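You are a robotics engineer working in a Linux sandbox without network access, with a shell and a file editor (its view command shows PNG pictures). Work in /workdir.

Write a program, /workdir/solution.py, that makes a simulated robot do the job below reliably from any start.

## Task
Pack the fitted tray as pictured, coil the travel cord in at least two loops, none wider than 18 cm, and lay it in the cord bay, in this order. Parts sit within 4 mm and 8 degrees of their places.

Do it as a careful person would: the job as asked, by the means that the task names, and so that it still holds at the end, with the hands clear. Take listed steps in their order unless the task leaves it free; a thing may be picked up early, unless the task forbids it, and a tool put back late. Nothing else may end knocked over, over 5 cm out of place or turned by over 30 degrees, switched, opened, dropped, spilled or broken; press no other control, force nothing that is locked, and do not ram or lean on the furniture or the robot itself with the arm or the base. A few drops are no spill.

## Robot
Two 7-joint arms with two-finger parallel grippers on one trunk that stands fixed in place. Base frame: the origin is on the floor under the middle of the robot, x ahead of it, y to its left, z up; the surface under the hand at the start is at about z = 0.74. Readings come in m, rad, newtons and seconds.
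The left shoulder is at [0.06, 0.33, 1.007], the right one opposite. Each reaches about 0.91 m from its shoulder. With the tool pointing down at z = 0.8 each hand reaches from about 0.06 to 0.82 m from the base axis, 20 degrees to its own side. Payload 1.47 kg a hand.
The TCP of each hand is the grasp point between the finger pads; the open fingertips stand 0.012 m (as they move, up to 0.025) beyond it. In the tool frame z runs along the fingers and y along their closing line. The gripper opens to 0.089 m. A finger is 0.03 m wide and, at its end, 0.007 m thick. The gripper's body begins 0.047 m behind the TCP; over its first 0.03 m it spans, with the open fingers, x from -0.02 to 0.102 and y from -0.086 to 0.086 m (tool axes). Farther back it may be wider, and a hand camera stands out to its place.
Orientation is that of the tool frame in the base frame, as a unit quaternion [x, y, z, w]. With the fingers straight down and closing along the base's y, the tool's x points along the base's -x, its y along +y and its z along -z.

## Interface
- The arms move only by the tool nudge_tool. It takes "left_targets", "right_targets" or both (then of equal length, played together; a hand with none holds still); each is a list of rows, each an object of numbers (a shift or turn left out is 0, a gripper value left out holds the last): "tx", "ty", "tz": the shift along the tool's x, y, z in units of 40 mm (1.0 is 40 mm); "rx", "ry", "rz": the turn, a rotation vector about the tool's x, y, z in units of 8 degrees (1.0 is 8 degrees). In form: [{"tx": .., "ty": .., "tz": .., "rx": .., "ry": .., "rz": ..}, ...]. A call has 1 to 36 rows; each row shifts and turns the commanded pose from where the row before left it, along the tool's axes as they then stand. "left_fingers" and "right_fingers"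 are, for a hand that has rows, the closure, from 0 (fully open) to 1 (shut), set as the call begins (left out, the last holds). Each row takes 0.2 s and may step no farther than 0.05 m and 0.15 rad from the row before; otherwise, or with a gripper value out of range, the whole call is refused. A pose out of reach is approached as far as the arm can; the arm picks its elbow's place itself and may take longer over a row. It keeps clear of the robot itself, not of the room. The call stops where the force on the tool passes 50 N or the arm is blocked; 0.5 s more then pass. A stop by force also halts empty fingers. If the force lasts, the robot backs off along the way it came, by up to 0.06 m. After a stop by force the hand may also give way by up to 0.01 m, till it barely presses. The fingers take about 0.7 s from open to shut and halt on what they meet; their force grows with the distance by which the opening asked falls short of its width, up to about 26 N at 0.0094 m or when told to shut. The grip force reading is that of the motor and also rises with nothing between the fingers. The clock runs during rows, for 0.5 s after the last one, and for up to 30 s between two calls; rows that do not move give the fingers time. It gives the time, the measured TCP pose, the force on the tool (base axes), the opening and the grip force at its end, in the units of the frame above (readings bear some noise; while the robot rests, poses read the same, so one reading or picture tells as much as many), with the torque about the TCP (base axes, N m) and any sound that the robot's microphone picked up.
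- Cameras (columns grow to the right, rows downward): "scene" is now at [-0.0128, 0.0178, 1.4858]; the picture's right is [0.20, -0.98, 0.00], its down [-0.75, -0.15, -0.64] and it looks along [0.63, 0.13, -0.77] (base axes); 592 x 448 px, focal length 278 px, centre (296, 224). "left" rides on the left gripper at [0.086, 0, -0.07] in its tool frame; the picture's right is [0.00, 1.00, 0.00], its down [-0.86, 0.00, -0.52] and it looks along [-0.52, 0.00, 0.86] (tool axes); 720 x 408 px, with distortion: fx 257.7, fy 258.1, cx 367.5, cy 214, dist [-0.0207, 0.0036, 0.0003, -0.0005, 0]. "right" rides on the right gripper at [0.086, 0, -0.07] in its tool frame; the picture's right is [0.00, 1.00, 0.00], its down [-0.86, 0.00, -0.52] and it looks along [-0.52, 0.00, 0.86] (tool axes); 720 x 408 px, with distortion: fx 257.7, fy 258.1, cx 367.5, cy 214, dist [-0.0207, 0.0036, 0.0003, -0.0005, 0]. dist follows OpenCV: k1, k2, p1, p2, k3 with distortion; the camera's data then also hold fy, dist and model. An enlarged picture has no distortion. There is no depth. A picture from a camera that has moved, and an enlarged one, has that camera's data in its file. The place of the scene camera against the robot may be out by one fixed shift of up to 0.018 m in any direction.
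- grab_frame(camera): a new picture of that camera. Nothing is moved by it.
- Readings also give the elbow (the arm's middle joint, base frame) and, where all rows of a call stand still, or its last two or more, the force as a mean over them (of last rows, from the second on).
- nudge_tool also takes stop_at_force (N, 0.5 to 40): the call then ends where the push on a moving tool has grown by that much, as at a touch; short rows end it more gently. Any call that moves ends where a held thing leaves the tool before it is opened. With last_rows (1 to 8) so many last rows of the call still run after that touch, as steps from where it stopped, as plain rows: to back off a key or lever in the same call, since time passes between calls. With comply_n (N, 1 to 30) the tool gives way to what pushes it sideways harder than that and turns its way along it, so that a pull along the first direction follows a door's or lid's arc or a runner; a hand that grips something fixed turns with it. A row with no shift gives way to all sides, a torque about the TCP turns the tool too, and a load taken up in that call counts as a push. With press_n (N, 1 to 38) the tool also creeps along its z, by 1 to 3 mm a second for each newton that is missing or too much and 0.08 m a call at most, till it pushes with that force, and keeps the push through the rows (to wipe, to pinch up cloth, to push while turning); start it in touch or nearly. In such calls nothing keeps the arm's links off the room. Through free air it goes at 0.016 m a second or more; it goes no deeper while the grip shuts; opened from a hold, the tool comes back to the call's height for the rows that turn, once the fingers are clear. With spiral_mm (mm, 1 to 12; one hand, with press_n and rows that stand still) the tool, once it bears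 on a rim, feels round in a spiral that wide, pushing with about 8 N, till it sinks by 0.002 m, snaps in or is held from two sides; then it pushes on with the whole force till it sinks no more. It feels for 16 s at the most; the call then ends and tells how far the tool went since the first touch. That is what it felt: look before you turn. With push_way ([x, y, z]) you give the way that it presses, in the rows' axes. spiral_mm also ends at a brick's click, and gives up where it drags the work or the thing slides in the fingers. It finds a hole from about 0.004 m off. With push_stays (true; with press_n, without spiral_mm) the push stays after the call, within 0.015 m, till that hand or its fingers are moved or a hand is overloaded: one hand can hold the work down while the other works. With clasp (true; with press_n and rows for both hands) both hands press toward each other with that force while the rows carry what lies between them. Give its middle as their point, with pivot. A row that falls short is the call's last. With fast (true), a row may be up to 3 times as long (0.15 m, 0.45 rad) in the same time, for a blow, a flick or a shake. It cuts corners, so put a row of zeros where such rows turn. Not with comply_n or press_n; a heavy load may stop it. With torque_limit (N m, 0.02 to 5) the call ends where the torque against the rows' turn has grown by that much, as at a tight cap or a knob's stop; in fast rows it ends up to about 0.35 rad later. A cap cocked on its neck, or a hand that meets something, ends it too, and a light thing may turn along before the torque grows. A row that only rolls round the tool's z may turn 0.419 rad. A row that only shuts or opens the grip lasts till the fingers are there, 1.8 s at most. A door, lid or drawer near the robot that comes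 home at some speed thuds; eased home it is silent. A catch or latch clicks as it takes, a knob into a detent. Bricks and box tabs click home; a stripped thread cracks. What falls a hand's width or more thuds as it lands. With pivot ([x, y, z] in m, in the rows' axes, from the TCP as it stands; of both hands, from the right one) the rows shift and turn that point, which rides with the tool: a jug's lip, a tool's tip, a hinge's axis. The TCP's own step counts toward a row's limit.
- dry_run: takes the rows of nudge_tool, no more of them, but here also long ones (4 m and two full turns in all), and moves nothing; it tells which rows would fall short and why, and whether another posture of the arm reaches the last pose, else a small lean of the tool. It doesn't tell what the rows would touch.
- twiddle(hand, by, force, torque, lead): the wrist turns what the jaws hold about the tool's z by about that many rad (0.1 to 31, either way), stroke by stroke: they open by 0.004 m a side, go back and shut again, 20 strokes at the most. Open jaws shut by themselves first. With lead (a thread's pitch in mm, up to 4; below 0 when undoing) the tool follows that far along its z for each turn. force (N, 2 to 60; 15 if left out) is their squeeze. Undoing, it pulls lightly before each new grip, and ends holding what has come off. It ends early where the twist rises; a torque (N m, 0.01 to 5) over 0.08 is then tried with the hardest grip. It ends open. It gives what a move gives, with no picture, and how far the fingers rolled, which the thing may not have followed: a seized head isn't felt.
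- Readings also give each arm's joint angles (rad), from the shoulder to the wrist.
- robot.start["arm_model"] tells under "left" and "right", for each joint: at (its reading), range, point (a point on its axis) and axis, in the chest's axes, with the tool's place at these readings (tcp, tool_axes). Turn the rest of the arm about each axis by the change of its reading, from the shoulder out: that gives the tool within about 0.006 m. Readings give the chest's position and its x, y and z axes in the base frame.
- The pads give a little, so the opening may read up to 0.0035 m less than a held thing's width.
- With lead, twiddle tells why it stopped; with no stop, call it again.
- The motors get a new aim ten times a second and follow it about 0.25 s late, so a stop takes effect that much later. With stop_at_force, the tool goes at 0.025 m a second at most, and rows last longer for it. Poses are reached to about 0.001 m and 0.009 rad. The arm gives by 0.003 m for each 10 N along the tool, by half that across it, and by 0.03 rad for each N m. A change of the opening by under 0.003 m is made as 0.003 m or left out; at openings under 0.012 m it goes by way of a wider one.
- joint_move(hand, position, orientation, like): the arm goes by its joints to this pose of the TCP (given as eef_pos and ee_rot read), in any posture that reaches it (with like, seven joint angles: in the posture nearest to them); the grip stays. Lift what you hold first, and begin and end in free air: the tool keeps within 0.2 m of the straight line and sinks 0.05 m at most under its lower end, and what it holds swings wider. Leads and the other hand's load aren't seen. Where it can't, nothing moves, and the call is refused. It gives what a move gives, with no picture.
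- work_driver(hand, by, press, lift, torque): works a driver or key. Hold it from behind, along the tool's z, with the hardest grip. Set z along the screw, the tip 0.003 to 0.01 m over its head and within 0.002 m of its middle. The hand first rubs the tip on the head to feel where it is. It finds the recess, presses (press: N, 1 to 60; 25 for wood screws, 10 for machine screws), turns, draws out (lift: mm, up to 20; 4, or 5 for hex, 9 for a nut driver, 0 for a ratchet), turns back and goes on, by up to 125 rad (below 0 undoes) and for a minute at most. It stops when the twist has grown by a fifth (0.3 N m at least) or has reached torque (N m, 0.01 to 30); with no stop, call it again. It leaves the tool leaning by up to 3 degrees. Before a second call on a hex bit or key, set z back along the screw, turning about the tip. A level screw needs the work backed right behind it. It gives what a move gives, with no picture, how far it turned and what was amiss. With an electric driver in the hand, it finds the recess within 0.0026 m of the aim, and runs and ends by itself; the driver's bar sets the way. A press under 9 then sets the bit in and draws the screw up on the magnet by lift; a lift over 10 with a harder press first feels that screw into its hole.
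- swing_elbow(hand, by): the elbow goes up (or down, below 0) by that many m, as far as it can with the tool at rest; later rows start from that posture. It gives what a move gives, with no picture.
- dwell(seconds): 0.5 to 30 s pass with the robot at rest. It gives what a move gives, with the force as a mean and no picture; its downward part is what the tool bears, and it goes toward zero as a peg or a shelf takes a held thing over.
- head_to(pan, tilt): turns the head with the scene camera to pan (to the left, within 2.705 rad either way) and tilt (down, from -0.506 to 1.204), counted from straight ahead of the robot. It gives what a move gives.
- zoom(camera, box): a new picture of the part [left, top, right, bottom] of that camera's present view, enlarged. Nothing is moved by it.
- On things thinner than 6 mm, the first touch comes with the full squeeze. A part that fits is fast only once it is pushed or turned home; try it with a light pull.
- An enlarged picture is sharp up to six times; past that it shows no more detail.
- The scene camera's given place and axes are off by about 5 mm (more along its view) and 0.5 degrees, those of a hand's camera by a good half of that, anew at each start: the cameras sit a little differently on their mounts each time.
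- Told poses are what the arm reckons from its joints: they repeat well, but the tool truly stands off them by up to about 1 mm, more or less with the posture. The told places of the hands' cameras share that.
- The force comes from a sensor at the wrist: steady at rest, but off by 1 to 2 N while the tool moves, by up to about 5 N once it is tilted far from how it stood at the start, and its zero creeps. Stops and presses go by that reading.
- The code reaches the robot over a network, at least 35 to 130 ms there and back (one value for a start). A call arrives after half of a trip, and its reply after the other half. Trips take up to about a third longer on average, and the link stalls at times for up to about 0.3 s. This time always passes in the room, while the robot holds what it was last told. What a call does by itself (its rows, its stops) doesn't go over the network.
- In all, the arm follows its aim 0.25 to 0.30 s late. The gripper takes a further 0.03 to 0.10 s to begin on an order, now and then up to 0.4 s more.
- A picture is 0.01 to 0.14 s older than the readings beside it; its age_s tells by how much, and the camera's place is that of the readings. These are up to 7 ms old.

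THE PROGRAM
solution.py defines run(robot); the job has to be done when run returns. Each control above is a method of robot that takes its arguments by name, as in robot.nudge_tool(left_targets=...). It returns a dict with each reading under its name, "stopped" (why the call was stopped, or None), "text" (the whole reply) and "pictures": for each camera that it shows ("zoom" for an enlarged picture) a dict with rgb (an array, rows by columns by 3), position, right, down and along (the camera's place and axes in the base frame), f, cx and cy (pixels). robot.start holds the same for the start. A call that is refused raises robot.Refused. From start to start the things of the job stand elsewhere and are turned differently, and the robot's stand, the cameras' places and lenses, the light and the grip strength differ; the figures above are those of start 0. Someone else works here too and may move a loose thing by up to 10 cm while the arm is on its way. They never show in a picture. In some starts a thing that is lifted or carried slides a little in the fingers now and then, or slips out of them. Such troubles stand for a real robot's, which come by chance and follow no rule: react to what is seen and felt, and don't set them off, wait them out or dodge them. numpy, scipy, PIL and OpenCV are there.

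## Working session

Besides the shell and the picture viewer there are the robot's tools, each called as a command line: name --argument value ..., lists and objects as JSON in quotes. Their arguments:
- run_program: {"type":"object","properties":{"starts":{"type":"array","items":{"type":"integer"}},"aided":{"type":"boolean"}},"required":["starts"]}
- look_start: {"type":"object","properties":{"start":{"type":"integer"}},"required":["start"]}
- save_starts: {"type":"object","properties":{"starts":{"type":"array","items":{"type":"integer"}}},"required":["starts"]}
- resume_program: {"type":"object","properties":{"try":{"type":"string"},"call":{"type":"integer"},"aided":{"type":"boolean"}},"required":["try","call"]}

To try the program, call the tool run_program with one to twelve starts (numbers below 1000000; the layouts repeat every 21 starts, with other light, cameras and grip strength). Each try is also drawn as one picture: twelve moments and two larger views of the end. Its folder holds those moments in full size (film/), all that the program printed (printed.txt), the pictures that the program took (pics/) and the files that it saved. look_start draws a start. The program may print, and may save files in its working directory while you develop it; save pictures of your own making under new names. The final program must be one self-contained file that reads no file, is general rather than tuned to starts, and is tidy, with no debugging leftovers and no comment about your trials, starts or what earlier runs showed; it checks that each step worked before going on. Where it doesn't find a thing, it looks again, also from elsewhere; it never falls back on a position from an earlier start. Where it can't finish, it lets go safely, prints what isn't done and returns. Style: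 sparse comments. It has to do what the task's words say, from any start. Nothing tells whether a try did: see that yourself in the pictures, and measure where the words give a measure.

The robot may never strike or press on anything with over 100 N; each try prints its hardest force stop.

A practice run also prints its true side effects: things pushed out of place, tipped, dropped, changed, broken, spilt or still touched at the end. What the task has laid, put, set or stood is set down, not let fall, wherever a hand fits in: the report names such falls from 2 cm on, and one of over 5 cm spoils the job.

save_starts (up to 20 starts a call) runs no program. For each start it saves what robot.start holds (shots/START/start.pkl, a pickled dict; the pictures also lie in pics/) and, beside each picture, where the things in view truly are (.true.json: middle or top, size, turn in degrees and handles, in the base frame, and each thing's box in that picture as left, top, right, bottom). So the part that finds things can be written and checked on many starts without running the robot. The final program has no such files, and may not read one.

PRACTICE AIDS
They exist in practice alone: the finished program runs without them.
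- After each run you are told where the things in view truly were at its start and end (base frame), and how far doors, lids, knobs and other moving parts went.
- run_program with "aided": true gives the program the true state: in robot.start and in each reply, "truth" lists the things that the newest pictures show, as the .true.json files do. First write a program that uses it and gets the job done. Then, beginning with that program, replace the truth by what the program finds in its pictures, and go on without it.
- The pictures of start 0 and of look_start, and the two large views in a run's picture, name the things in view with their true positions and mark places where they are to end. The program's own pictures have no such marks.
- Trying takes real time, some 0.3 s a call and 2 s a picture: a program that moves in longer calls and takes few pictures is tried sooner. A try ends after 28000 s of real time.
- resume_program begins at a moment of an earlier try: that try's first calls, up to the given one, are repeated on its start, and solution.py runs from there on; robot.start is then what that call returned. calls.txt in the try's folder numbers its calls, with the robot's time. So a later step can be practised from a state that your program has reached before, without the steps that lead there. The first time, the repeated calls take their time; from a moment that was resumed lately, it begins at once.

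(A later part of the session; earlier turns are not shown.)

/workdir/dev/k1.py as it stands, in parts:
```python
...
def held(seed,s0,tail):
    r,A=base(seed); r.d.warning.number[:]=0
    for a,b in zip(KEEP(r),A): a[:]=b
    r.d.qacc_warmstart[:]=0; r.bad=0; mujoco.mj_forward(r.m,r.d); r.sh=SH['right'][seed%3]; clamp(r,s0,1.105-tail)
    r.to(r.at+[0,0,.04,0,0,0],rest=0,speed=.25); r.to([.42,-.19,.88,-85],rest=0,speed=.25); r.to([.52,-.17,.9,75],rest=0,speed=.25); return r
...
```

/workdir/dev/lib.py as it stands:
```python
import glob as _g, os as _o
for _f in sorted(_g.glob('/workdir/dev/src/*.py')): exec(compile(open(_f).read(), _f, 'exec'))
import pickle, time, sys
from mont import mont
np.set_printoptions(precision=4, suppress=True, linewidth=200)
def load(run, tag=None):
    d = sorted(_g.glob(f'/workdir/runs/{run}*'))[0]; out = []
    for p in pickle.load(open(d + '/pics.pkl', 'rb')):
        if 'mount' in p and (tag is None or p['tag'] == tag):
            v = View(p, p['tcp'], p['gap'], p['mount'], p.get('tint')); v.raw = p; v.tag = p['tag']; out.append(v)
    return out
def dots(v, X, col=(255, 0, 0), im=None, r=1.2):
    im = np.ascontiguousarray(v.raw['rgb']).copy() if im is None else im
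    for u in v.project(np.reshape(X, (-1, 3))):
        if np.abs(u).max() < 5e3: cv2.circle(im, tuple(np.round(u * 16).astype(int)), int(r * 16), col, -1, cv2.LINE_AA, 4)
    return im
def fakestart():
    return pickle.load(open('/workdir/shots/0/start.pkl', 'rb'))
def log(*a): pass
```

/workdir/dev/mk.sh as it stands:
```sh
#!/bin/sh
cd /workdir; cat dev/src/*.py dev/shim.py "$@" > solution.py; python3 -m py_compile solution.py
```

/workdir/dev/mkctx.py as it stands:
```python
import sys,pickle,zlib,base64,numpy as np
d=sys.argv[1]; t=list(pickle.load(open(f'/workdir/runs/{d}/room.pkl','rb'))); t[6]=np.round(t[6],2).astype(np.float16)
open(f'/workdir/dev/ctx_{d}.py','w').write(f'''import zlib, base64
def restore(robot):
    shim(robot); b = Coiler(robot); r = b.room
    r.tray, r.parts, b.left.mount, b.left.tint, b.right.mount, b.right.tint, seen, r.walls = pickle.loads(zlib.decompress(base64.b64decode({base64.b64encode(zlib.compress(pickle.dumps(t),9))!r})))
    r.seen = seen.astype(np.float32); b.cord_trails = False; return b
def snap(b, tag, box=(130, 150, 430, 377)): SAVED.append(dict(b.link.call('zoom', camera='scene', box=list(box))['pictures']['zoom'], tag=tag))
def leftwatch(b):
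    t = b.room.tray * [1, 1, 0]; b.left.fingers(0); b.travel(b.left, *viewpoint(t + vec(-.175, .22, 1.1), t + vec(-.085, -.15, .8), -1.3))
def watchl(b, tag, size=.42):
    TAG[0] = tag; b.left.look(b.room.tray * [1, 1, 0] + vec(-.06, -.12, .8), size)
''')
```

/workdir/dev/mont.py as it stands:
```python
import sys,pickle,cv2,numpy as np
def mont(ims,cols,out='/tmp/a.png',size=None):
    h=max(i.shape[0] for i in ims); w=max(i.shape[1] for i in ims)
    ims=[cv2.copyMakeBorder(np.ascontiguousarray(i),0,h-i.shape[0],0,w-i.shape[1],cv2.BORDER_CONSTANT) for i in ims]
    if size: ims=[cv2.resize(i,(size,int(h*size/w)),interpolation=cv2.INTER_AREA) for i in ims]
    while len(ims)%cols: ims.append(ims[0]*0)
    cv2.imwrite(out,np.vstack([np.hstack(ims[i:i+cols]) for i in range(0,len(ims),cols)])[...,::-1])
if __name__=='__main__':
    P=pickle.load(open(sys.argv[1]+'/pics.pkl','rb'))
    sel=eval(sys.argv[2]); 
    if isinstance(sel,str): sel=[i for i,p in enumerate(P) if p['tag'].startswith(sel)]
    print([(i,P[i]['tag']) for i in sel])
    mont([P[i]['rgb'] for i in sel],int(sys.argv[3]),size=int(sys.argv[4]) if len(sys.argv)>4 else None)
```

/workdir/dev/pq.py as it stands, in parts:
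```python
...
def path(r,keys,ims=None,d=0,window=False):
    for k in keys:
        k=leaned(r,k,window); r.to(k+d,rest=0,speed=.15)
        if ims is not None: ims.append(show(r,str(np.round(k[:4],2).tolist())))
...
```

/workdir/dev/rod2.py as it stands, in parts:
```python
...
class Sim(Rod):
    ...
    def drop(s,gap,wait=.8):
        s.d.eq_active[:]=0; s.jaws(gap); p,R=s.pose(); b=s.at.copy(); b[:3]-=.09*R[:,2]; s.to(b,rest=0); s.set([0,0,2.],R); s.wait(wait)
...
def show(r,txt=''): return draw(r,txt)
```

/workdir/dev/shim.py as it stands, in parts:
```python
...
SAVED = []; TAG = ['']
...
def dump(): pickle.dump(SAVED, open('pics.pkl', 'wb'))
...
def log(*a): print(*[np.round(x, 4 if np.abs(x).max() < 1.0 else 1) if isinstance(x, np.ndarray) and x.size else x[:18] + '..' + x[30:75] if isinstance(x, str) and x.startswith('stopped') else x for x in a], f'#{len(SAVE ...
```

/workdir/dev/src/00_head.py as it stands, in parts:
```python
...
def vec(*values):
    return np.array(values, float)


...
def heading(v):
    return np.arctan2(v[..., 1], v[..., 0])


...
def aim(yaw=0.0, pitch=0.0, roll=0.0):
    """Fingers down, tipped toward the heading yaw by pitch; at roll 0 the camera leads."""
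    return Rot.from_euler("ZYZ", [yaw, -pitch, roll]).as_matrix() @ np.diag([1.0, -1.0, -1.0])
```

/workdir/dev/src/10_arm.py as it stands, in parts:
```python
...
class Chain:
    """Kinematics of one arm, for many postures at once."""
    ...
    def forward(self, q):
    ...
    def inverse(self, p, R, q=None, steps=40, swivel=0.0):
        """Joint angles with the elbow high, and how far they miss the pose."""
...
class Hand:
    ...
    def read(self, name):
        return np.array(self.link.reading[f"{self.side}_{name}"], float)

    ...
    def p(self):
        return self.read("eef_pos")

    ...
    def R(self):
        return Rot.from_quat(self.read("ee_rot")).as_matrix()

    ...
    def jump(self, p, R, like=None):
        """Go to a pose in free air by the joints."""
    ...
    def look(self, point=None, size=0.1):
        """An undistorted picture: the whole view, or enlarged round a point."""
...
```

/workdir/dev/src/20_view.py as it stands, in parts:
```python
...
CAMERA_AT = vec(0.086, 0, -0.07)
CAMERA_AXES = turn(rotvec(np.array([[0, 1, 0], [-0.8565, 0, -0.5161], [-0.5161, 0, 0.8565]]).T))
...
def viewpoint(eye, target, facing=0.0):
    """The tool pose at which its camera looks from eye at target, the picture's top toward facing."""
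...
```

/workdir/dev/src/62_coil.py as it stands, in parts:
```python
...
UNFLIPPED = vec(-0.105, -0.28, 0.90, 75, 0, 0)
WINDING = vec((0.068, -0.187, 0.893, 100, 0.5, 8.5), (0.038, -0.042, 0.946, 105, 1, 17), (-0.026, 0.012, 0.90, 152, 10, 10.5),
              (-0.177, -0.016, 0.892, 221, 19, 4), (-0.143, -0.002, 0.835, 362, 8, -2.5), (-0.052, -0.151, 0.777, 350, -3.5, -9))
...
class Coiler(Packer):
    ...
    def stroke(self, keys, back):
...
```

```bash
cd /workdir; cat dev/rod.py | cut -c1-360
```

```text
import numpy as np, mujoco
from scipy.spatial.transform import Rotation as Rot
from scipy.ndimage import gaussian_filter1d
TRAY=np.array([0.625,0.11,0.])
HD=np.array([-np.sin(0.197),-np.cos(0.197),0]); ROOT=np.array([0.054,0,0])+0.136*HD
D0=(np.array([.653,.503,.782]),Rot.from_rotvec([.24,.14,-.022]).as_matrix())
D1=(np.array([.514,.25,.781]),np.eye(3))
def wxyz(R): return np.roll(Rot.from_matrix(R).as_quat(),1)
def rest(N,D0,drop):
    W=np.load('/workdir/dev/cord0.npy'); r=D0[0]+D0[1]@ROOT
    P=np.c_[W,np.full(len(W),0.7425)]; s=np.arange(len(P))*.01
    P[:,:2]+=(r[:2]-P[0,:2])*np.exp(-s/.03)[:,None]; P[:,2]+=(r[2]-.7425)*np.exp(-(s/drop)**2)+.0035*np.exp(-(1.1-s)/.03)
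    Q=np.r_[2*P[0]-P[8:0:-1],P,2*P[-1]-P[-2:-10:-1]]; P=gaussian_filter1d(Q,0.8,axis=0)[8:-8]
    c=np.r_[0,np.cumsum(np.linalg.norm(np.diff(P,axis=0),axis=1))]; u=np.linspace(0,c[-1],N+1)
    return np.c_[[np.interp(u,c,P[:,k]) for k in range(3)]].T
def f(v): return ' '.join(f'{x:.6g}' for x in np.ravel(v))
class Rod:
    def __init__(s,Lg=0.155,gj=1.0,mu=0.45,mplug=0.025,N=40,rho=0.03,dt=0.006,tau=0.03,mutray=None,tilt=1.0,drop=.012,lscale=1.015,mend=1.0,hand=True,muf=1.0,cone='elliptic',it=40,solver='PGS'):
        s.N=N; s.dt=dt; Dr=(D0[0]+[0,0,-.0055*(1-tilt)],Rot.from_rotvec(np.array([.24*tilt,.14*tilt,-.022])).as_matrix()); P=rest(N,Dr,drop); P=P[0]+(P-P[0])*lscale; l=np.linalg.norm(P[1]-P[0]); s.l=l; EI=rho*9.81*Lg**3; k=EI/l; mutray=mutray or mu
        Fs=[]
        for i in range(N+1):
            t=(P[i+1]-P[i]) if i<N else np.array([0,-1,0.055]); t=t/np.linalg.norm(t); y=np.cross([0,0,1],t); y/=np.linalg.norm(y); Fs.append(np.array([t,y,np.cross(t,y)]).T)
        body=''; pp,pR=Dr
        arm=k*dt*dt*1.0
        for i in range(N+1):
            body+=f'<body name="c{i}" pos="{f(pR.T@(P[i]-pp))}" quat="{f(wxyz(pR.T@Fs[i]))}">'; pp,pR=P[i],Fs[i]
            m=2 if i==0 else mend if i==N else 1
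            for ax,kk in (('0 1 0',k*m),('0 0 1',k*m),('1 0 0',k*gj*m)):
                body+=f'<joint type="hinge" axis="{ax}" stiffness="{kk}" damping="{kk*tau}" armature="{arm}"/>'
            if i<N: body+=f'<geom type="capsule" fromto="0 0 0 {np.linalg.norm(P[i+1]-P[i])} 0 0" size="0.0025" mass="{rho*l}" friction="{mu}" {"contype=\'0\' conaffinity=\'0\'" if i==0 else "contype='3'"}/>'
            else: body+=f'<geom type="capsule" fromto="0.005 0 0 0.02 0 0" size="0.006" mass="{mplug*.2}" friction="{mu}"/><geom type="box" pos="0.037 0 0" size="0.015 0.015 0.0085" mass="{mplug*.75}" friction="{mu}"/><geom type="box" pos="0.06 0 0" size="0.008 0.007 0.003" mass="{mplug*.05}" friction="{mu}"/>'
        body+='</body>'*(N+1)
        def box(x0,x1,y0,y1,z1): return f'<geom type="box" pos="{f(TRAY+[(x0+x1)/2,(y0+y1)/2,.72+(z1+.02)/2])}" size="{f([(x1-x0)/2,(y1-y0)/2,(z1+.02)/2])}" friction="{mutray}" contype="0"/>'
        tray=box(-.125,.125,-.188,.188,.005)+box(-.125,-.121,-.188,.188,.029)+box(.121,.125,-.188,.188,.029)+box(-.125,.125,-.188,-.184,.029)+box(.043,.047,-.188,-.008,.029)+box(-.055,.047,-.012,-.008,.029)+box(-.098,-.052,.034,.05,.043)
        for c,r,h in (((.01,.048),.04,.03),((.01,.048),.025,.061),((.09,.028),.014,.079)):
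            tray+=f'<geom type="cylinder" pos="{f(TRAY+[*c,.74+h/2])}" size="{r} {h/2}" friction="{mu}" contype="0"/>'
        tray+=f'<geom type="capsule" fromto="{f(TRAY+[.086,-.11,.761])} {f(TRAY+[.086,-.16,.761])}" size="0.016" friction="{mu}" contype="0"/>'
        tray+=f'<geom type="box" pos="0.888 0.14 0.873" euler="0 40 0" size="0.003 0.19 0.172" friction="{mu}" contype="0"/>'
        h0=np.array([.054,0,0])
        hands=''.join(f'''<body name="{h}" mocap="true" pos="0 {y} 2">
<geom type="box" pos="0 0 -0.085" size="0.025 0.05 0.04" contype="0" conaffinity="{int(hand)}" friction="{mu}"/><geom type="box" pos="0.086 0 -0.08" size="0.015 0.02 0.015" contype="0" conaffinity="{int(hand)}" friction="{mu}"/></body>
<body name="{h}a" mocap="true" pos="0 {y} 2.5"><geom type="box" pos="0 0 -0.0115" size="0.014 0.0035 0.036" contype="0" conaffinity="2" friction="{muf}"/><geom type="box" pos="0 0.007 -0.024" size="0.012 0.006 0.024" contype="0" conaffinity="2" friction="{muf}"/></body>
<body name="{h}b" mocap="true" pos="0 {y} 3"><geom type="box" pos="0 0 -0.0115" size="0.014 0.0035 0.036" contype="0" conaffinity="2" friction="{muf}"/><geom type="box" pos="0 -0.007 -0.024" size="0.012 0.006 0.024" contype="0" conaffinity="2" friction="{muf}"/></body>''' for h,y in (('right',-1),('left',1)))
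        xml=f'''<mujoco><option timestep="{dt}" integrator="implicitfast" cone="{cone}" impratio="3" iterations="{it}" jacobian="dense" solver="{solver}" tolerance="1e-5"/>
<default><geom solref="{2*dt} 1" solimp="0.99 0.999 0.001"/></default><worldbody><geom type="plane" pos="0 0 0.74" size="2 2 1" friction="{mu}" contype="0"/>{tray}
<body name="dryer" mocap="true" pos="{f(Dr[0])}" quat="{f(wxyz(Dr[1]))}"><geom type="capsule" fromto="{f(h0)} {f(h0+.105*HD)}" size="0.015" contype="0" friction="{mu}"/><geom type="capsule" fromto="0.036 0 0 0.1 0 0" size="0.035" contype="0" friction="{mu}"/>{body}</body>{hands}</worldbody>
<equality><weld name="right" body1="right" body2="c{N}" active="false" solref="{2*dt} 1" solimp="0.999 0.9999 0.001" torquescale="0.3"/><weld name="left" body1="left" body2="c{N}" active="false" solref="{2*dt} 1" solimp="0.999 0.9999 0.001" torquescale="0.3"/></equality></mujoco>'''
        s.m=mujoco.MjModel.from_xml_string(xml); s.d=mujoco.MjData(s.m); s.ids=[s.m.body(f'c{i}').id for i in range(N+1)]
        s.mid={n:s.m.body(n).mocapid[0] for n in ('dryer','right','left','righta','rightb','lefta','leftb')}; s.gap={'left':0.027,'right':0.027}
        mujoco.mj_forward(s.m,s.d); s.log=[]
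    def nodes(s): return s.d.xpos[s.ids].copy()
    def frame(s,i=-1): return s.d.xpos[s.ids[i]].copy(),s.d.xmat[s.ids[i]].reshape(3,3).copy()
    def pose(s,n): return s.d.mocap_pos[s.mid[n]].copy(),Rot.from_quat(np.roll(s.d.mocap_quat[s.mid[n]],-1)).as_matrix()
    def put(s,n,p,R):
        q=wxyz(R); s.d.mocap_pos[s.mid[n]]=p; s.d.mocap_quat[s.mid[n]]=q
        if n!='dryer':
            for k,g in (('a',1),('b',-1)): s.d.mocap_pos[s.mid[n+k]]=p+R[:,1]*g*(s.gap[n]/2+.0035); s.d.mocap_quat[s.mid[n+k]]=q
    def grip(s,h,i=-1,rel=None):
        p,R=s.pose(h); q,Q=s.frame(i); e=s.m.equality(h).id; s.m.eq_obj2id[e]=s.ids[i]
        a,B=rel if rel is not None else (R.T@(q-p),R.T@Q)
        s.m.eq_data[e,:3]=0; s.m.eq_data[e,3:6]=a; s.m.eq_data[e,6:10]=wxyz(B); s.d.eq_active[e]=1
    def release(s,h): s.d.eq_active[s.m.equality(h).id]=0
    def wait(s,T): mujoco.mj_step(s.m,s.d,max(1,int(round(T/s.dt))))
    def path(s,n,ps,Rs,T,sub=1):
        """n may be a name; ps, Rs are way points, T seconds in all"""
        p0,R0=s.pose(n); ps=np.r_[[p0],ps]; qs=np.array([wxyz(R) for R in [R0,*Rs]])
        for i in range(1,len(qs)):
            if qs[i]@qs[i-1]<0: qs[i]*=-1
        K=max(1,int(T/s.dt/sub)); u=np.arange(1,K+1)/K*(len(ps)-1); g=np.arange(len(ps))
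        P=np.c_[[np.interp(u,g,ps[:,k]) for k in range(3)]].T; Q=np.c_[[np.interp(u,g,qs[:,k]) for k in range(4)]].T; Q/=np.linalg.norm(Q,axis=1)[:,None]
        Y=Rot.from_quat(np.roll(Q,-1,1)).apply([0,1,0])
        for p,q,y in zip(P,Q,Y):
            s.d.mocap_pos[s.mid[n]]=p; s.d.mocap_quat[s.mid[n]]=q
            if n!='dryer':
                for k,g in (('a',1),('b',-1)): s.d.mocap_pos[s.mid[n+k]]=p+y*g*(s.gap[n]/2+.0035); s.d.mocap_quat[s.mid[n+k]]=q
            mujoco.mj_step(s.m,s.d,sub)
    def move(s,n,p,R,speed=0.2,rest=0.4):
        p0,R0=s.pose(n); rv=Rot.from_matrix(R0.T@R).as_rotvec(); T=max(np.linalg.norm(p-p0)/speed,np.linalg.norm(rv)/(speed*3.3),0.2)
        u=np.arange(1,9)/8; s.path(n,[p0+(p-p0)*x for x in u],[R0@Rot.from_rotvec(rv*x).as_matrix() for x in u],T)
        if rest: s.wait(rest)
    def save(s): return [a.copy() for a in (s.d.qpos,s.d.qvel,s.d.mocap_pos,s.d.mocap_quat,s.d.eq_active,s.m.eq_data,s.m.eq_obj2id)]
    def restore(s,st):
        for a,b in zip((s.d.qpos,s.d.qvel,s.d.mocap_pos,s.d.mocap_quat,s.d.eq_active,s.m.eq_data,s.m.eq_obj2id),st): a[:]=b
        mujoco.mj_forward(s.m,s.d)
def aim(yaw=0.0,pitch=0.0,roll=0.0): return Rot.from_euler('ZYZ',[yaw,-pitch,roll]).as_matrix()@np.diag([1.,-1.,-1.])
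GD=np.array([HD,np.cross([0,0,-1],HD),[0,0,-1]]).T; gD=np.array([0.054,0,0.008])+0.058*HD
def carry(r,p,R,speed=.15): Rd=R@GD.T; r.move('dryer',np.array(p)-Rd@gD,Rd,speed)
def replay(r):
    out={}; r.wait(.3); p=D0[0]+D0[1]@gD; place=D1[0]+gD
    carry(r,p+[0,-.01,.1],D0[1]@GD,.1); carry(r,[.5,.38,.88],GD); out['a']=r.nodes()
    carry(r,[.38,.3,.86],GD); carry(r,[.38,.05,.86],GD); out['b']=r.nodes()
    carry(r,place+[0,-.03,.07],GD); carry(r,place+[0,0,.05],GD); out['c']=r.nodes(); carry(r,place,GD,.05); r.wait(.5); out['0']=r.nodes()
    a=np.radians(-26); R=aim(a); c=np.array([.527,-.256,.748]); d=np.array([np.cos(a),np.sin(a),0]); p=c-.006*d+[0,0,.018]
    F=Rot.from_euler('ZY',[a,-.09]).as_matrix(); rel=(R.T@(c-.0345*F[:,0]-p),R.T@F)
    q,Q=r.frame(); R1=Q@rel[1].T; r.put('right',q-R1@rel[0],R1); r.grip('right',rel=rel); r.move('right',p,R)
    for k,(q,Q) in enumerate(((p+[0,0,.1],R),([.45,-.3,1.1],aim(-.8)),([.45,-.65,1.1],aim(-1.4)),([.4,-.85,1.],aim(-1.4)),([.4,-.65,.9],aim(-1.4)),([.4,-.3,.85],aim(-1.4)),([.4,-.3,.768],aim(-1.4)))):
        r.move('right',np.array(q),Q,rest=.8); out[str(k+1)]=r.nodes()
    return out
import cv2
SIDE=0
def draw(r,txt='',S=380):
    """top view (x up, y left) above a side view"""
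    X=r.nodes(); q,Q=r.frame(); im=np.full((int(.54*S)+SIDE*int(.22*S),int(.76*S),3),255,np.uint8)
    top=lambda p:(int((.32-p[1])*S),int((.76-p[0])*S)); side=lambda p:(int((.38-p[1])*S),int((.61+.14-(p[2]-.74))*S))
    for a,b in (((-.123,-.186),(.123,.186)),((-.123,-.186),(.045,-.01))): cv2.rectangle(im,top(TRAY+[*a,0]),top(TRAY+[*b,0]),(200,170,120),1)
    for c,rr in (((.01,.048),.04),((.09,.028),.014)): cv2.circle(im,top(TRAY+[*c,0]),int(rr*S),(150,150,150),1)
    cv2.line(im,top(D1[0]+[.054,0,0]),top(D1[0]+ROOT),(170,170,170),8)
    cv2.rectangle(im,side([0,.298,.74]),side([0,-.078,.769]),(200,170,120),1); cv2.line(im,side([0,.4,.74]),side([0,-.6,.74]),(180,180,180),1)
    X=np.r_[X,[q+.068*Q[:,0]]]
    for f in (top,side)[:1+SIDE]:
        for i in np.argsort(X[1:,2]+X[:-1,2]):
            z=(X[i,2]+X[i+1,2])/2; c=(0,0,0) if z<.758 else (0,150,0) if z<.769 else (255,140,0) if z<.79 else (255,0,0) if z<.85 else (0,0,255)
            cv2.line(im,f(X[i]),f(X[i+1]),c,5 if i==len(X)-2 else 2,cv2.LINE_AA)
        for h,c in (('right',(200,0,200)),('left',(0,170,200))):
            p,R=r.pose(h)
            if p[2]<1.9: cv2.circle(im,f(p),4,c,1); cv2.line(im,f(p),f(p-.06*R[:,2]),c,1)
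    cv2.putText(im,txt,(3,12),0,.42,(0,0,0),1,cv2.LINE_AA); cv2.rectangle(im,(0,0),im.shape[1::-1],(0,0,0),1); return im
def sheet(ims,cols=6,out='/tmp/a.png'):
    ims=list(ims)
    while len(ims)%cols: ims.append(ims[0]*0+255)
    cv2.imwrite(out,np.vstack([np.hstack(ims[i:i+cols]) for i in range(0,len(ims),cols)])[...,::-1])
def stats(r):
    X=r.nodes(); q,Q=r.frame(); X=np.r_[X,[q+.06*Q[:,0]]]; T=np.diff(X,axis=0); a=np.unwrap(np.arctan2(T[:,1],T[:,0])); c=X-TRAY-[-.039,-.098,0]; w=np.unwrap(np.arctan2(c[:,1],c[:,0]))
    out=np.maximum(np.abs(c[3:,0])-.082,np.abs(c[3:,1])-.086)
    return dict(turn=round(float(a[-2]-a[0])/2/np.pi,2),wind=round(float(w[-2]-w[0])/2/np.pi,2),out=round(out.max()*1000),nout=int((out>0).sum()),zmax=round((X[5:,2].max()-.74)*1000))
def seated(r):
    r.wait(.2); carry(r,D0[0]+D0[1]@gD+[0,-.01,.1],D0[1]@GD,.15); carry(r,[.5,.38,.88],GD); carry(r,D1[0]+gD+[0,0,.07],GD); carry(r,D1[0]+gD,GD,.1); r.wait(.5)
def takeplug(r,h='right'):
    q,Q=r.frame(); a=np.arctan2(Q[1,0],Q[0,0]); R=aim(a); p=q+.0285*Q[:,0]+[0,0,.018]; r.gap[h]=.027; r.put(h,p,R); r.grip(h); return p,a
def yawpath(r,h,keys,speed=.2,ims=None):
    """keys: rows x,y,z,heading(deg)[,lean toward +x, lean toward +y]; first row is the present"""
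    K=np.array([list(k)+[0]*(6-len(k)) for k in keys],float)
    for a,b in zip(K,K[1:]):
        T=max(np.linalg.norm(b[:3]-a[:3])/speed,abs(b[3]-a[3])/(speed*400),.3); u=np.arange(1,13)[:,None]/12; P=a+(b-a)*u
        r.path(h,P[:,:3],[Rot.from_rotvec(np.radians([p[5],-p[4],0])).as_matrix()@aim(np.radians(p[3])) for p in P],T); r.wait(.15)
        if ims is not None: ims.append(draw(r,f'{h[0]} {b[0]:.2f} {b[1]:.2f} {b[2]:.3f} {b[3]:.0f}'))

def takecord(r,h,sv,head=None):
    i=int(sv/r.l); q,Q=r.frame(i); a=np.arctan2(Q[1,0],Q[0,0]); p=q+r.l/2*Q[:,0]+[0,0,.022]; r.gap[h]=.0062; r.put(h,p,aim(a)); r.grip(h,i); return p,a
def letgo(r,h,gap,T=.4):
    r.release(h); p,R=r.pose(h)
    for g in np.linspace(r.gap[h],gap,20): r.gap[h]=g; r.put(h,p,R); r.wait(T/20)
def away(r,h,d=.12):
    p,R=r.pose(h); r.move(h,p-d*R[:,2],R,rest=0); r.put(h,np.array([0,0,2.+(h=='left')]),R)
def dedup(a,ref): return a+360*round((ref-a)/360)
def setshape(r,P,twist=lambda s:0):
    """P a dense curve from the root; twist(s) extra roll of the frames"""
    c=np.r_[0,np.cumsum(np.linalg.norm(np.diff(P,axis=0),axis=1))]; u=np.arange(r.N+2)*r.l; X=np.c_[[np.interp(u,c,P[:,k]) for k in range(3)]].T
    r.put('dryer',*D1); F=D1[1]; G=None
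    for i in range(r.N+1):
        B=Rot.from_quat(np.roll(r.m.body_quat[r.ids[i]],-1)).as_matrix(); t=X[i+1]-X[i]; t/=np.linalg.norm(t)
        if G is None: G=F@B
        ax=np.cross(G[:,0],t); G=Rot.from_rotvec(ax/(np.linalg.norm(ax)+1e-12)*np.arccos(np.clip(G[:,0]@t,-1,1))).as_matrix()@G
        W=G@Rot.from_euler('X',twist(u[i])).as_matrix(); r.d.qpos[3*i:3*i+3]=Rot.from_matrix((F@B).T@W).as_euler('YZX'); F=W
    r.d.qvel[:]=0; mujoco.mj_forward(r.m,r.d)
def coil(R=.068):
    C=TRAY+[-.039,-.098,0]; root=D1[0]+ROOT; th=np.radians(180)+np.linspace(0,18,600); rr=R-np.linspace(0,.015,600)
    H=np.c_[C[0]+rr*np.cos(th),C[1]+rr*np.sin(th),.752+.01*np.exp(-(th-np.pi)*1.5)+.0*th]; H[:,2]+=np.clip((th-np.pi-4)/6.28,0,3)*.005
    u=np.linspace(0,1,30,endpoint=False)[:,None]; a,b,c,d=root,root+.03*HD,H[0]+[0,.03,.006],H[0]
    return np.r_[(1-u)**3*a+3*u*(1-u)**2*b+3*u*u*(1-u)*c+u**3*d,H]
```

```bash
cd /workdir; cat > /tmp/t.py <<'E'
import sys; sys.path.insert(0,'/workdir/dev'); sys.argv=sys.argv[:1]
from k1 import *
W=np.array([(0.068, -0.187, 0.893, 100, 0.5, 8.5), (0.038, -0.042, 0.946, 105, 1, 17), (-0.026, 0.012, 0.90, 152, 10, 10.5),(-0.177, -0.016, 0.892, 221, 19, 4), (-0.143, -0.002, 0.835, 362, 8, -2.5), (-0.052, -0.151, 0.777, 350, -3.5, -9)])+[.625,.11,0,0,0,0]
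ims=[]
for seed in (0,3,6,9):
    r=held(seed,.64,.055); I=[show(r)]; path(r,W,I); r.drop(.02,.6); ims+=I+[show(r)]
out(ims,8,.75)
E
python3 /tmp/t.py; tail -25 runs/029_start7/calls.txt | cut -c1-100 | tr '\n' ';'
```

```text
363 652.1 s joint_move;364 653.3 s joint_move;365 654.4 s joint_move;366 655.6 s joint_move;367 656.9 s joint_move;368 658.1 s joint_move;369 659.2 s joint_move;370 667.2 s nudge_tool;371 673.5 s nudge_tool;372 673.6 s zoom;373 675.0 s nudge_tool;374 676.1 s nudge_tool;375 678.3 s nudge_tool;376 679.7 s nudge_tool;377 679.8 s zoom;378 680.9 s nudge_tool;379 684.7 s joint_move;380 687.5 s joint_move;381 687.6 s zoom;382 689.4 s joint_move;383 689.5 s zoom;384 691.7 s joint_move;385 691.8 s zoom;386 693.4 s joint_move;387 693.5 s zoom;
```

View /tmp/a.png

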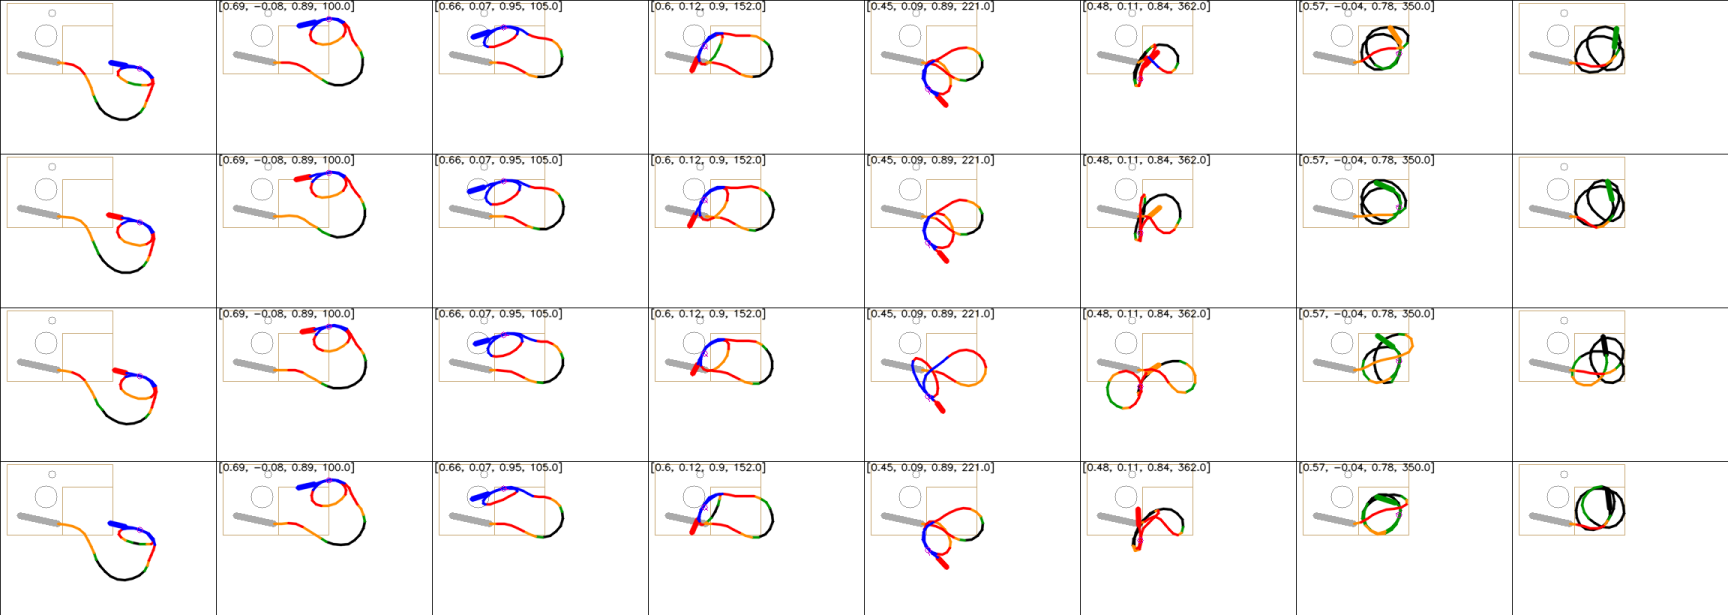

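```bash
cd /workdir; cat >> dev/mkctx.py <<'E'
open(f'/workdir/dev/ctx_{d}.py','a').write('''
def stereo(b, tag, size=.42, eyes=((-.32, .12, 1.02), (.0, .25, 1.07))):
    t = b.room.tray * [1, 1, 0]; c = t + vec(-.07, -.11, .80); L = b.left; TAG[0] = tag
    P = []
    for e in eyes:
        e = t + e; p, R = viewpoint(e, c, heading(c - e)); P.append(viewpoint(e, c + .09 * (R @ CAMERA_AXES)[:, 1], heading(c - e)))
    order = sorted(range(len(P)), key=lambda i: np.linalg.norm(P[i][0] - L.p)); n = len(SAVED)
    for i in order:
        if np.linalg.norm(P[i][0] - L.p) > .01: L.jump(*P[i])
        L.look(c, size)
    SAVED[n:] = [SAVED[n + order.index(i)] for i in range(len(P))]
''')
E
for s in 2 3 5 7; do python3 dev/mkctx.py 027_start$s; done
cat > dev/e_c3.py <<'E'
def run(robot):
    b = restore(robot); R, L = b.right, b.left
    try:
        K = [UNFLIPPED, *WINDING[:4], (WINDING[3] + WINDING[4]) / 2, WINDING[4], (WINDING[4] + WINDING[5]) / 2, WINDING[5]]; stereo(b, 'w')
        for a, c in zip(K, K[1:]):
            b.stroke([a, c], True); log(R.read('wrist_force'), [t['centre'] for t in b.link.reading.get('truth', []) if t['name'] == 'fitted tray']); stereo(b, 'w')
    except Trouble as t: print('gave up', t)
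    finally: dump()
E
sh dev/mk.sh dev/ctx_027_start7.py dev/e_c3.py
```

```text
(no output)
```

resume_program --try "029_start7" --call 369 --aided true

```text
start 7: the program ran to its end; ended at 661 s after 1 calls; force stops 0; side effects: ds cord is still touched; picture: runs/030_start7/film.png
truly, at the start (base frame, m): blue travel dryer middle [0.731, 0.453, 0.761], turned -92.0 degrees; diffuser bowl middle [0.67, -0.222, 0.768], turned -88.0 degrees; styling nozzle middle [0.897, -0.21, 0.767], turned 29.0 degrees; plug adapter middle [0.424, -0.366, 0.76], turned -84.0 degrees; heat spray middle [0.534, -0.162, 0.775], turned -32.0 degrees; round brush middle [0.768, -0.198, 0.755], turned -91.0 degrees; heat spray cap middle [0.403, -0.157, 0.752], turned -163.0 degrees; travel cord middle [0.511, 0.258, 0.743]; cord bay top [0.586, 0.012, 0.745], turned -90.0 degrees; travel dryer plug middle [0.465, -0.223, 0.748], turned -180.0 degrees; fitted tray middle [0.625, 0.11, 0.762], turned -90.0 degrees; motor carrier middle [0.6, -0.43, 0.752], turned -90.0 degrees; lint filter middle [0.5, -0.44, 0.749], turned -90.0 degrees; mica sleeve middle [0.7, -0.44, 0.771], turned -90.0 degrees; fan rotor middle [0.6, -0.53, 0.753], turned -90.0 degrees; filter cap middle [0.5, -0.53, 0.752], turned -90.0 degrees
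truly, at the end (base frame, m): blue travel dryer middle [0.595, 0.197, 0.781], turned -89.0 degrees; diffuser bowl middle [0.636, 0.159, 0.773], turned -73.0 degrees; styling nozzle middle [0.715, 0.259, 0.772], turned 91.0 degrees; plug adapter middle [0.715, 0.194, 0.765], turned -90.0 degrees; heat spray middle [0.715, 0.137, 0.78], turned -34.0 degrees; round brush middle [0.711, 0.014, 0.761], turned -91.0 degrees; heat spray cap middle [0.715, 0.137, 0.807], turned -164.0 degrees; travel cord middle [0.458, -0.122, 0.799]; cord bay top [0.586, 0.012, 0.745], turned -90.0 degrees; travel dryer plug middle [0.536, -0.104, 0.869], turned 5.0 degrees; motor carrier middle [0.6, -0.43, 0.752], turned -90.0 degrees; lint filter middle [0.5, -0.44, 0.749], turned -90.0 degrees; fitted tray middle [0.625, 0.11, 0.762], turned -90.0 degrees; mica sleeve middle [0.7, -0.44, 0.771], turned -90.0 degrees; filter cap middle [0.5, -0.53, 0.752], turned -90.0 degrees; fan rotor middle [0.6, -0.53, 0.753], turned -90.0 degrees
gave up the left arm was stopped: stopped (left hand): the arm was blocked; the commanded pose is now the measured one
```

```bash
cd /workdir; cut -c1-200 runs/030_start7/log.txt; cat > dev/cw.py <<'E'
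from lib import *
# cw.py RUN tag i0 i1 [cols] [width]
run,tag=sys.argv[1:3]; d=sorted(__import__('glob').glob(f'/workdir/runs/{run}*'))[0]; P=[p for p in pickle.load(open(d+'/pics.pkl','rb')) if p['tag'] in tag.split(',')][int(sys.argv[3]):int(sys.argv[4])]
c=int(sys.argv[5]) if len(sys.argv)>5 else 4; w=int(sys.argv[6]) if len(sys.argv)>6 else 450; ims=[cv2.resize(p['rgb'],(w,w*17//30),interpolation=cv2.INTER_AREA) for p in P]
for i,m in enumerate(ims): cv2.putText(m,str(i+int(sys.argv[3])),(5,15),0,.55,(255,255,0),1)
while len(ims)%c: ims.append(ims[0]*0)
cv2.imwrite('/tmp/a.png',np.vstack([np.hstack(ims[i:i+c]) for i in range(0,len(ims),c)])[...,::-1])
E
python3 dev/cw.py 030 w 2 18
```

```text
cut: runs/030_start7/log.txt: No such file or directory
Traceback (most recent call last):
  File "/workdir/dev/cw.py", line 7, in <module>
    cv2.imwrite('/tmp/a.png',np.vstack([np.hstack(ims[i:i+c]) for i in range(0,len(ims),c)])[...,::-1])
                             ~~~~~~~~~^^^^^^^^^^^^^^^^^^^^^^^^^^^^^^^^^^^^^^^^^^^^^^^^^^^^^^
ValueError: need at least one array to concatenate
```

View /tmp/a.png

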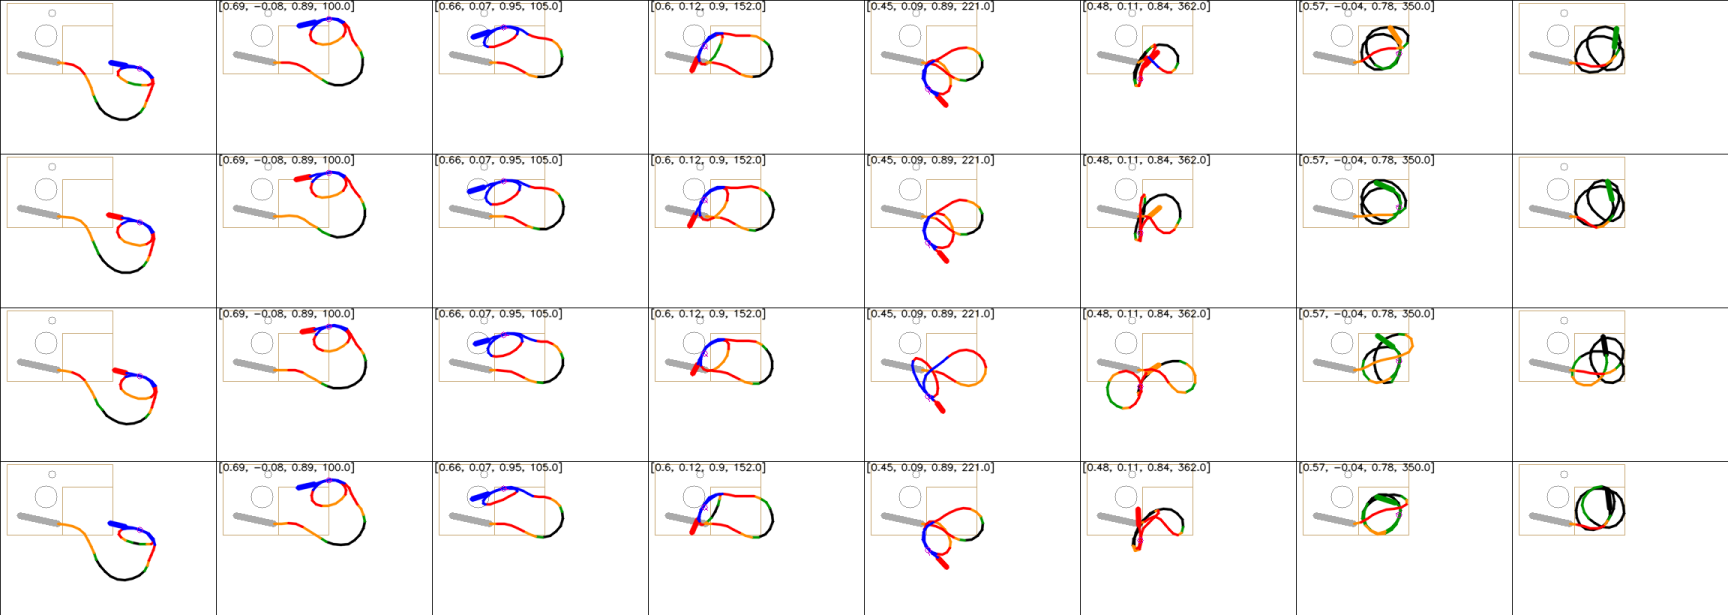

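```bash
cd /workdir; sed -i 's/eyes=((-.32, .12, 1.02), (.0, .25, 1.07))/eyes=((-.37, .10, 1.0), (-.16, .22, 1.1))/; s/> .01: L.jump(\*P\[i\])/> .01: b.travel(L, *P[i])/' dev/mkctx.py; for s in 2 3 5 7; do python3 dev/mkctx.py 027_start$s; done; sh dev/mk.sh dev/ctx_027_start7.py dev/e_c3.py; cat > /tmp/t.py <<'E'
import sys; sys.path.insert(0,'/workdir/dev')
from lib import *
ch=Chain(fakestart(),'left'); t=vec(.625,.11,0); c=t+vec(-.07,-.11,.8)
for e in ((-.32,.12,1.02),(0,.25,1.07),(-.37,.1,1.0),(-.16,.22,1.1),(-.2,.2,1.1)):
    e=t+e; p,R=viewpoint(e,c,heading(c-e)); p,R=viewpoint(e,c+.09*(R@CAMERA_AXES)[:,1],heading(c-e)); q,m=ch.inverse(p,R); print(e,p,m,q.round(2),ch.forward(q)[2][0,3:,1].round(2))
E
python3 /tmp/t.py
```

```text
[0.305 0.23  1.02 ] [0.3392 0.1986 0.9193] [0.2533] [[-3.   -1.97 -0.92  3.11  0.12  3.06 -2.45]] [0.25 0.22 0.22 0.29]
[0.625 0.36  1.07 ] [0.6168 0.318  0.9677] [0.] [[-0.38  0.79  0.    1.27  1.02  1.9  -2.24]] [0.42 0.55 0.55 0.46]
[0.255 0.21  1.   ] [0.2996 0.1788 0.9034] [0.0914] [[-0.99  1.53  0.66  3.11 -0.74 -1.61 -1.67]] [0.56 0.25 0.25 0.27]
[0.465 0.33  1.1  ] [0.4739 0.2973 0.9944] [0.] [[-0.47 -0.06 -0.    2.36  1.16  1.47 -2.32]] [0.35 0.49 0.49 0.43]
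[0.425 0.31  1.1  ] [0.4377 0.2798 0.9941] [0.] [[-0.45 -0.3  -0.01  2.6   1.24  1.36 -2.28]] [0.31 0.45 0.45 0.41]
```

```bash
cd /workdir; python3 - <<'E'
s=open('dev/mkctx.py').read()
s=s.replace("eyes=((-.37, .10, 1.0), (-.16, .22, 1.1))","eyes=((-.30, .17, 1.05), (-.04, .30, 1.10))").replace("e = t + e; p, R = viewpoint(e, c, heading(c - e)); P.append(viewpoint(e, c + .09 * (R @ CAMERA_AXES)[:, 1], heading(c - e)))","e = t + e; R = aim(heading(e - c)); P.append((e - R @ CAMERA_AT, R))")
open('dev/mkctx.py','w').write(s)
E
for s in 2 3 5 7; do python3 dev/mkctx.py 027_start$s; done; sh dev/mk.sh dev/ctx_027_start7.py dev/e_c3.py; cat > /tmp/t.py <<'E'
import sys; sys.path.insert(0,'/workdir/dev')
from lib import *
ch=Chain(fakestart(),'left'); t=vec(.625,.11,0); c=t+vec(-.07,-.11,.8)
for e in ((-.30, .17, 1.05), (-.04, .30, 1.10)):
    e=t+e; R = aim(heading(e - c)); p=e - R @ CAMERA_AT; q,m=ch.inverse(p,R); print(e,p,m,q.round(2),ch.forward(q)[2][0,3:,1].round(2))
E
python3 /tmp/t.py
```

```text
[0.325 0.28  1.05 ] [0.3796 0.2135 0.98  ] [0.] [[ 0.35 -0.45  0.    2.44  0.    1.16  2.61]] [0.36 0.24 0.24 0.21]
[0.585 0.41  1.1  ] [0.5787 0.3242 1.03  ] [0.] [[0.01 0.14 0.   1.69 0.   1.31 1.51]] [0.33 0.33 0.33 0.32]
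```

resume_program --try "029_start7" --call 369 --aided true

```text
start 7: the program ran to its end; ended at 706 s after 36 calls; force stops 0; side effects: ds cord is still touched; picture: runs/031_start7/film.png
truly, at the start (base frame, m): blue travel dryer middle [0.731, 0.453, 0.761], turned -92.0 degrees; diffuser bowl middle [0.67, -0.222, 0.768], turned -88.0 degrees; styling nozzle middle [0.897, -0.21, 0.767], turned 29.0 degrees; plug adapter middle [0.424, -0.366, 0.76], turned -84.0 degrees; heat spray middle [0.534, -0.162, 0.775], turned -32.0 degrees; round brush middle [0.768, -0.198, 0.755], turned -91.0 degrees; heat spray cap middle [0.403, -0.157, 0.752], turned -163.0 degrees; travel cord middle [0.511, 0.258, 0.743]; cord bay top [0.586, 0.012, 0.745], turned -90.0 degrees; travel dryer plug middle [0.465, -0.223, 0.748], turned -180.0 degrees; fitted tray middle [0.625, 0.11, 0.762], turned -90.0 degrees; motor carrier middle [0.6, -0.43, 0.752], turned -90.0 degrees; lint filter middle [0.5, -0.44, 0.749], turned -90.0 degrees; mica sleeve middle [0.7, -0.44, 0.771], turned -90.0 degrees; fan rotor middle [0.6, -0.53, 0.753], turned -90.0 degrees; filter cap middle [0.5, -0.53, 0.752], turned -90.0 degrees
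truly, at the end (base frame, m): blue travel dryer middle [0.599, 0.193, 0.781], turned -86.0 degrees; diffuser bowl middle [0.64, 0.157, 0.773], turned -65.0 degrees; styling nozzle middle [0.717, 0.259, 0.772], turned 92.0 degrees; plug adapter middle [0.718, 0.194, 0.765], turned -89.0 degrees; heat spray middle [0.72, 0.136, 0.78], turned -32.0 degrees; round brush middle [0.718, 0.013, 0.761], turned -89.0 degrees; heat spray cap middle [0.72, 0.136, 0.807], turned -163.0 degrees; travel cord middle [0.588, -0.024, 0.766]; cord bay top [0.594, 0.008, 0.745], turned -88.0 degrees; travel dryer plug middle [0.642, -0.034, 0.762], turned -76.0 degrees; fitted tray middle [0.63, 0.107, 0.762], turned -88.0 degrees; packing leaflet middle [0.888, 0.112, 0.873], turned -88.0 degrees; motor carrier middle [0.6, -0.43, 0.752], turned -90.0 degrees; lint filter middle [0.5, -0.44, 0.749], turned -90.0 degrees; mica sleeve middle [0.7, -0.44, 0.771], turned -90.0 degrees
```

```bash
cd /workdir; cut -c1-200 runs/031_start7/log.txt; rm /tmp/a.png; python3 dev/cw.py 031 w 2 18
```

```text
stroke None [  0.1  -0.2   0.9 100. ] [-1.1  0.8  0.4] 0.5 [0.3 0.8 0.1 1.2 0.1 1.2 1.7] 0.0047 #2
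[-0.1 -0.2 -1.1] [[0.625, 0.11, 0.762]] #2
stroke None [  0.   -0.    0.9 105. ] [ 0.4827 -0.0699  0.4   ] 0.4 [0.4 0.9 0.2 0.9 0.1 1.2 1.8] 0.0047 #4
[-0.2 -0.5 -0.8] [[0.625, 0.11, 0.762]] #4
stroke None [ -0.    0.    0.9 152. ] [ 0.3618 -0.0946  0.6   ] 0.4 [ 0.5  0.7  0.2  1.3 -0.1  0.9  1.3] 0.0047 #6
[ 0.  -0.7 -0.5] [[0.625, 0.11, 0.762]] #6
stroke None [ -0.2  -0.    0.9 221. ] [ 0.6 -1.1  0.6] 0.3 [ 0.6  0.3  0.3  2.  -0.5  0.7  0.5] 0.0047 #8
[ 0.2 -0.7 -0.3] [[0.625, 0.11, 0.762]] #8
stroke None [ -0.2  -0.    0.9 291.5] [-0.2  1.1  0.3] 0.3 [ 0.4  0.5  0.6  1.8 -0.6  0.8 -0.7] 0.0047 #10
[-0.1 -0.9 -0.2] [[0.625, 0.11, 0.762]] #10
stroke None [ -0.1  -0.    0.8 362. ] [ 0.3672 -0.0397  0.5   ] 0.1 [ 0.3  0.7  0.7  1.6 -0.7  1.  -1.9] 0.0047 #12
[-0.3 -0.6  0. ] [[0.625, 0.11, 0.762]] #12
stroke None [ -0.1  -0.1   0.8 356. ] [-0.404  -0.0222  0.2   ] 0.4 [ 0.2  0.7  0.7  1.6 -0.6  1.  -2. ] 0.0047 #14
[-1.1 -0.6  0.2] [[0.625, 0.11, 0.762]] #14
stroke None [ -0.1  -0.2   0.8 350. ] [ 0.1247  0.3954 -0.2   ] 0.2 [ 0.1  0.8  0.6  1.6 -0.6  1.  -2. ] 0.0047 #16
[-1.7  0.8  0.4] [[0.63, 0.107, 0.762]] #16
```

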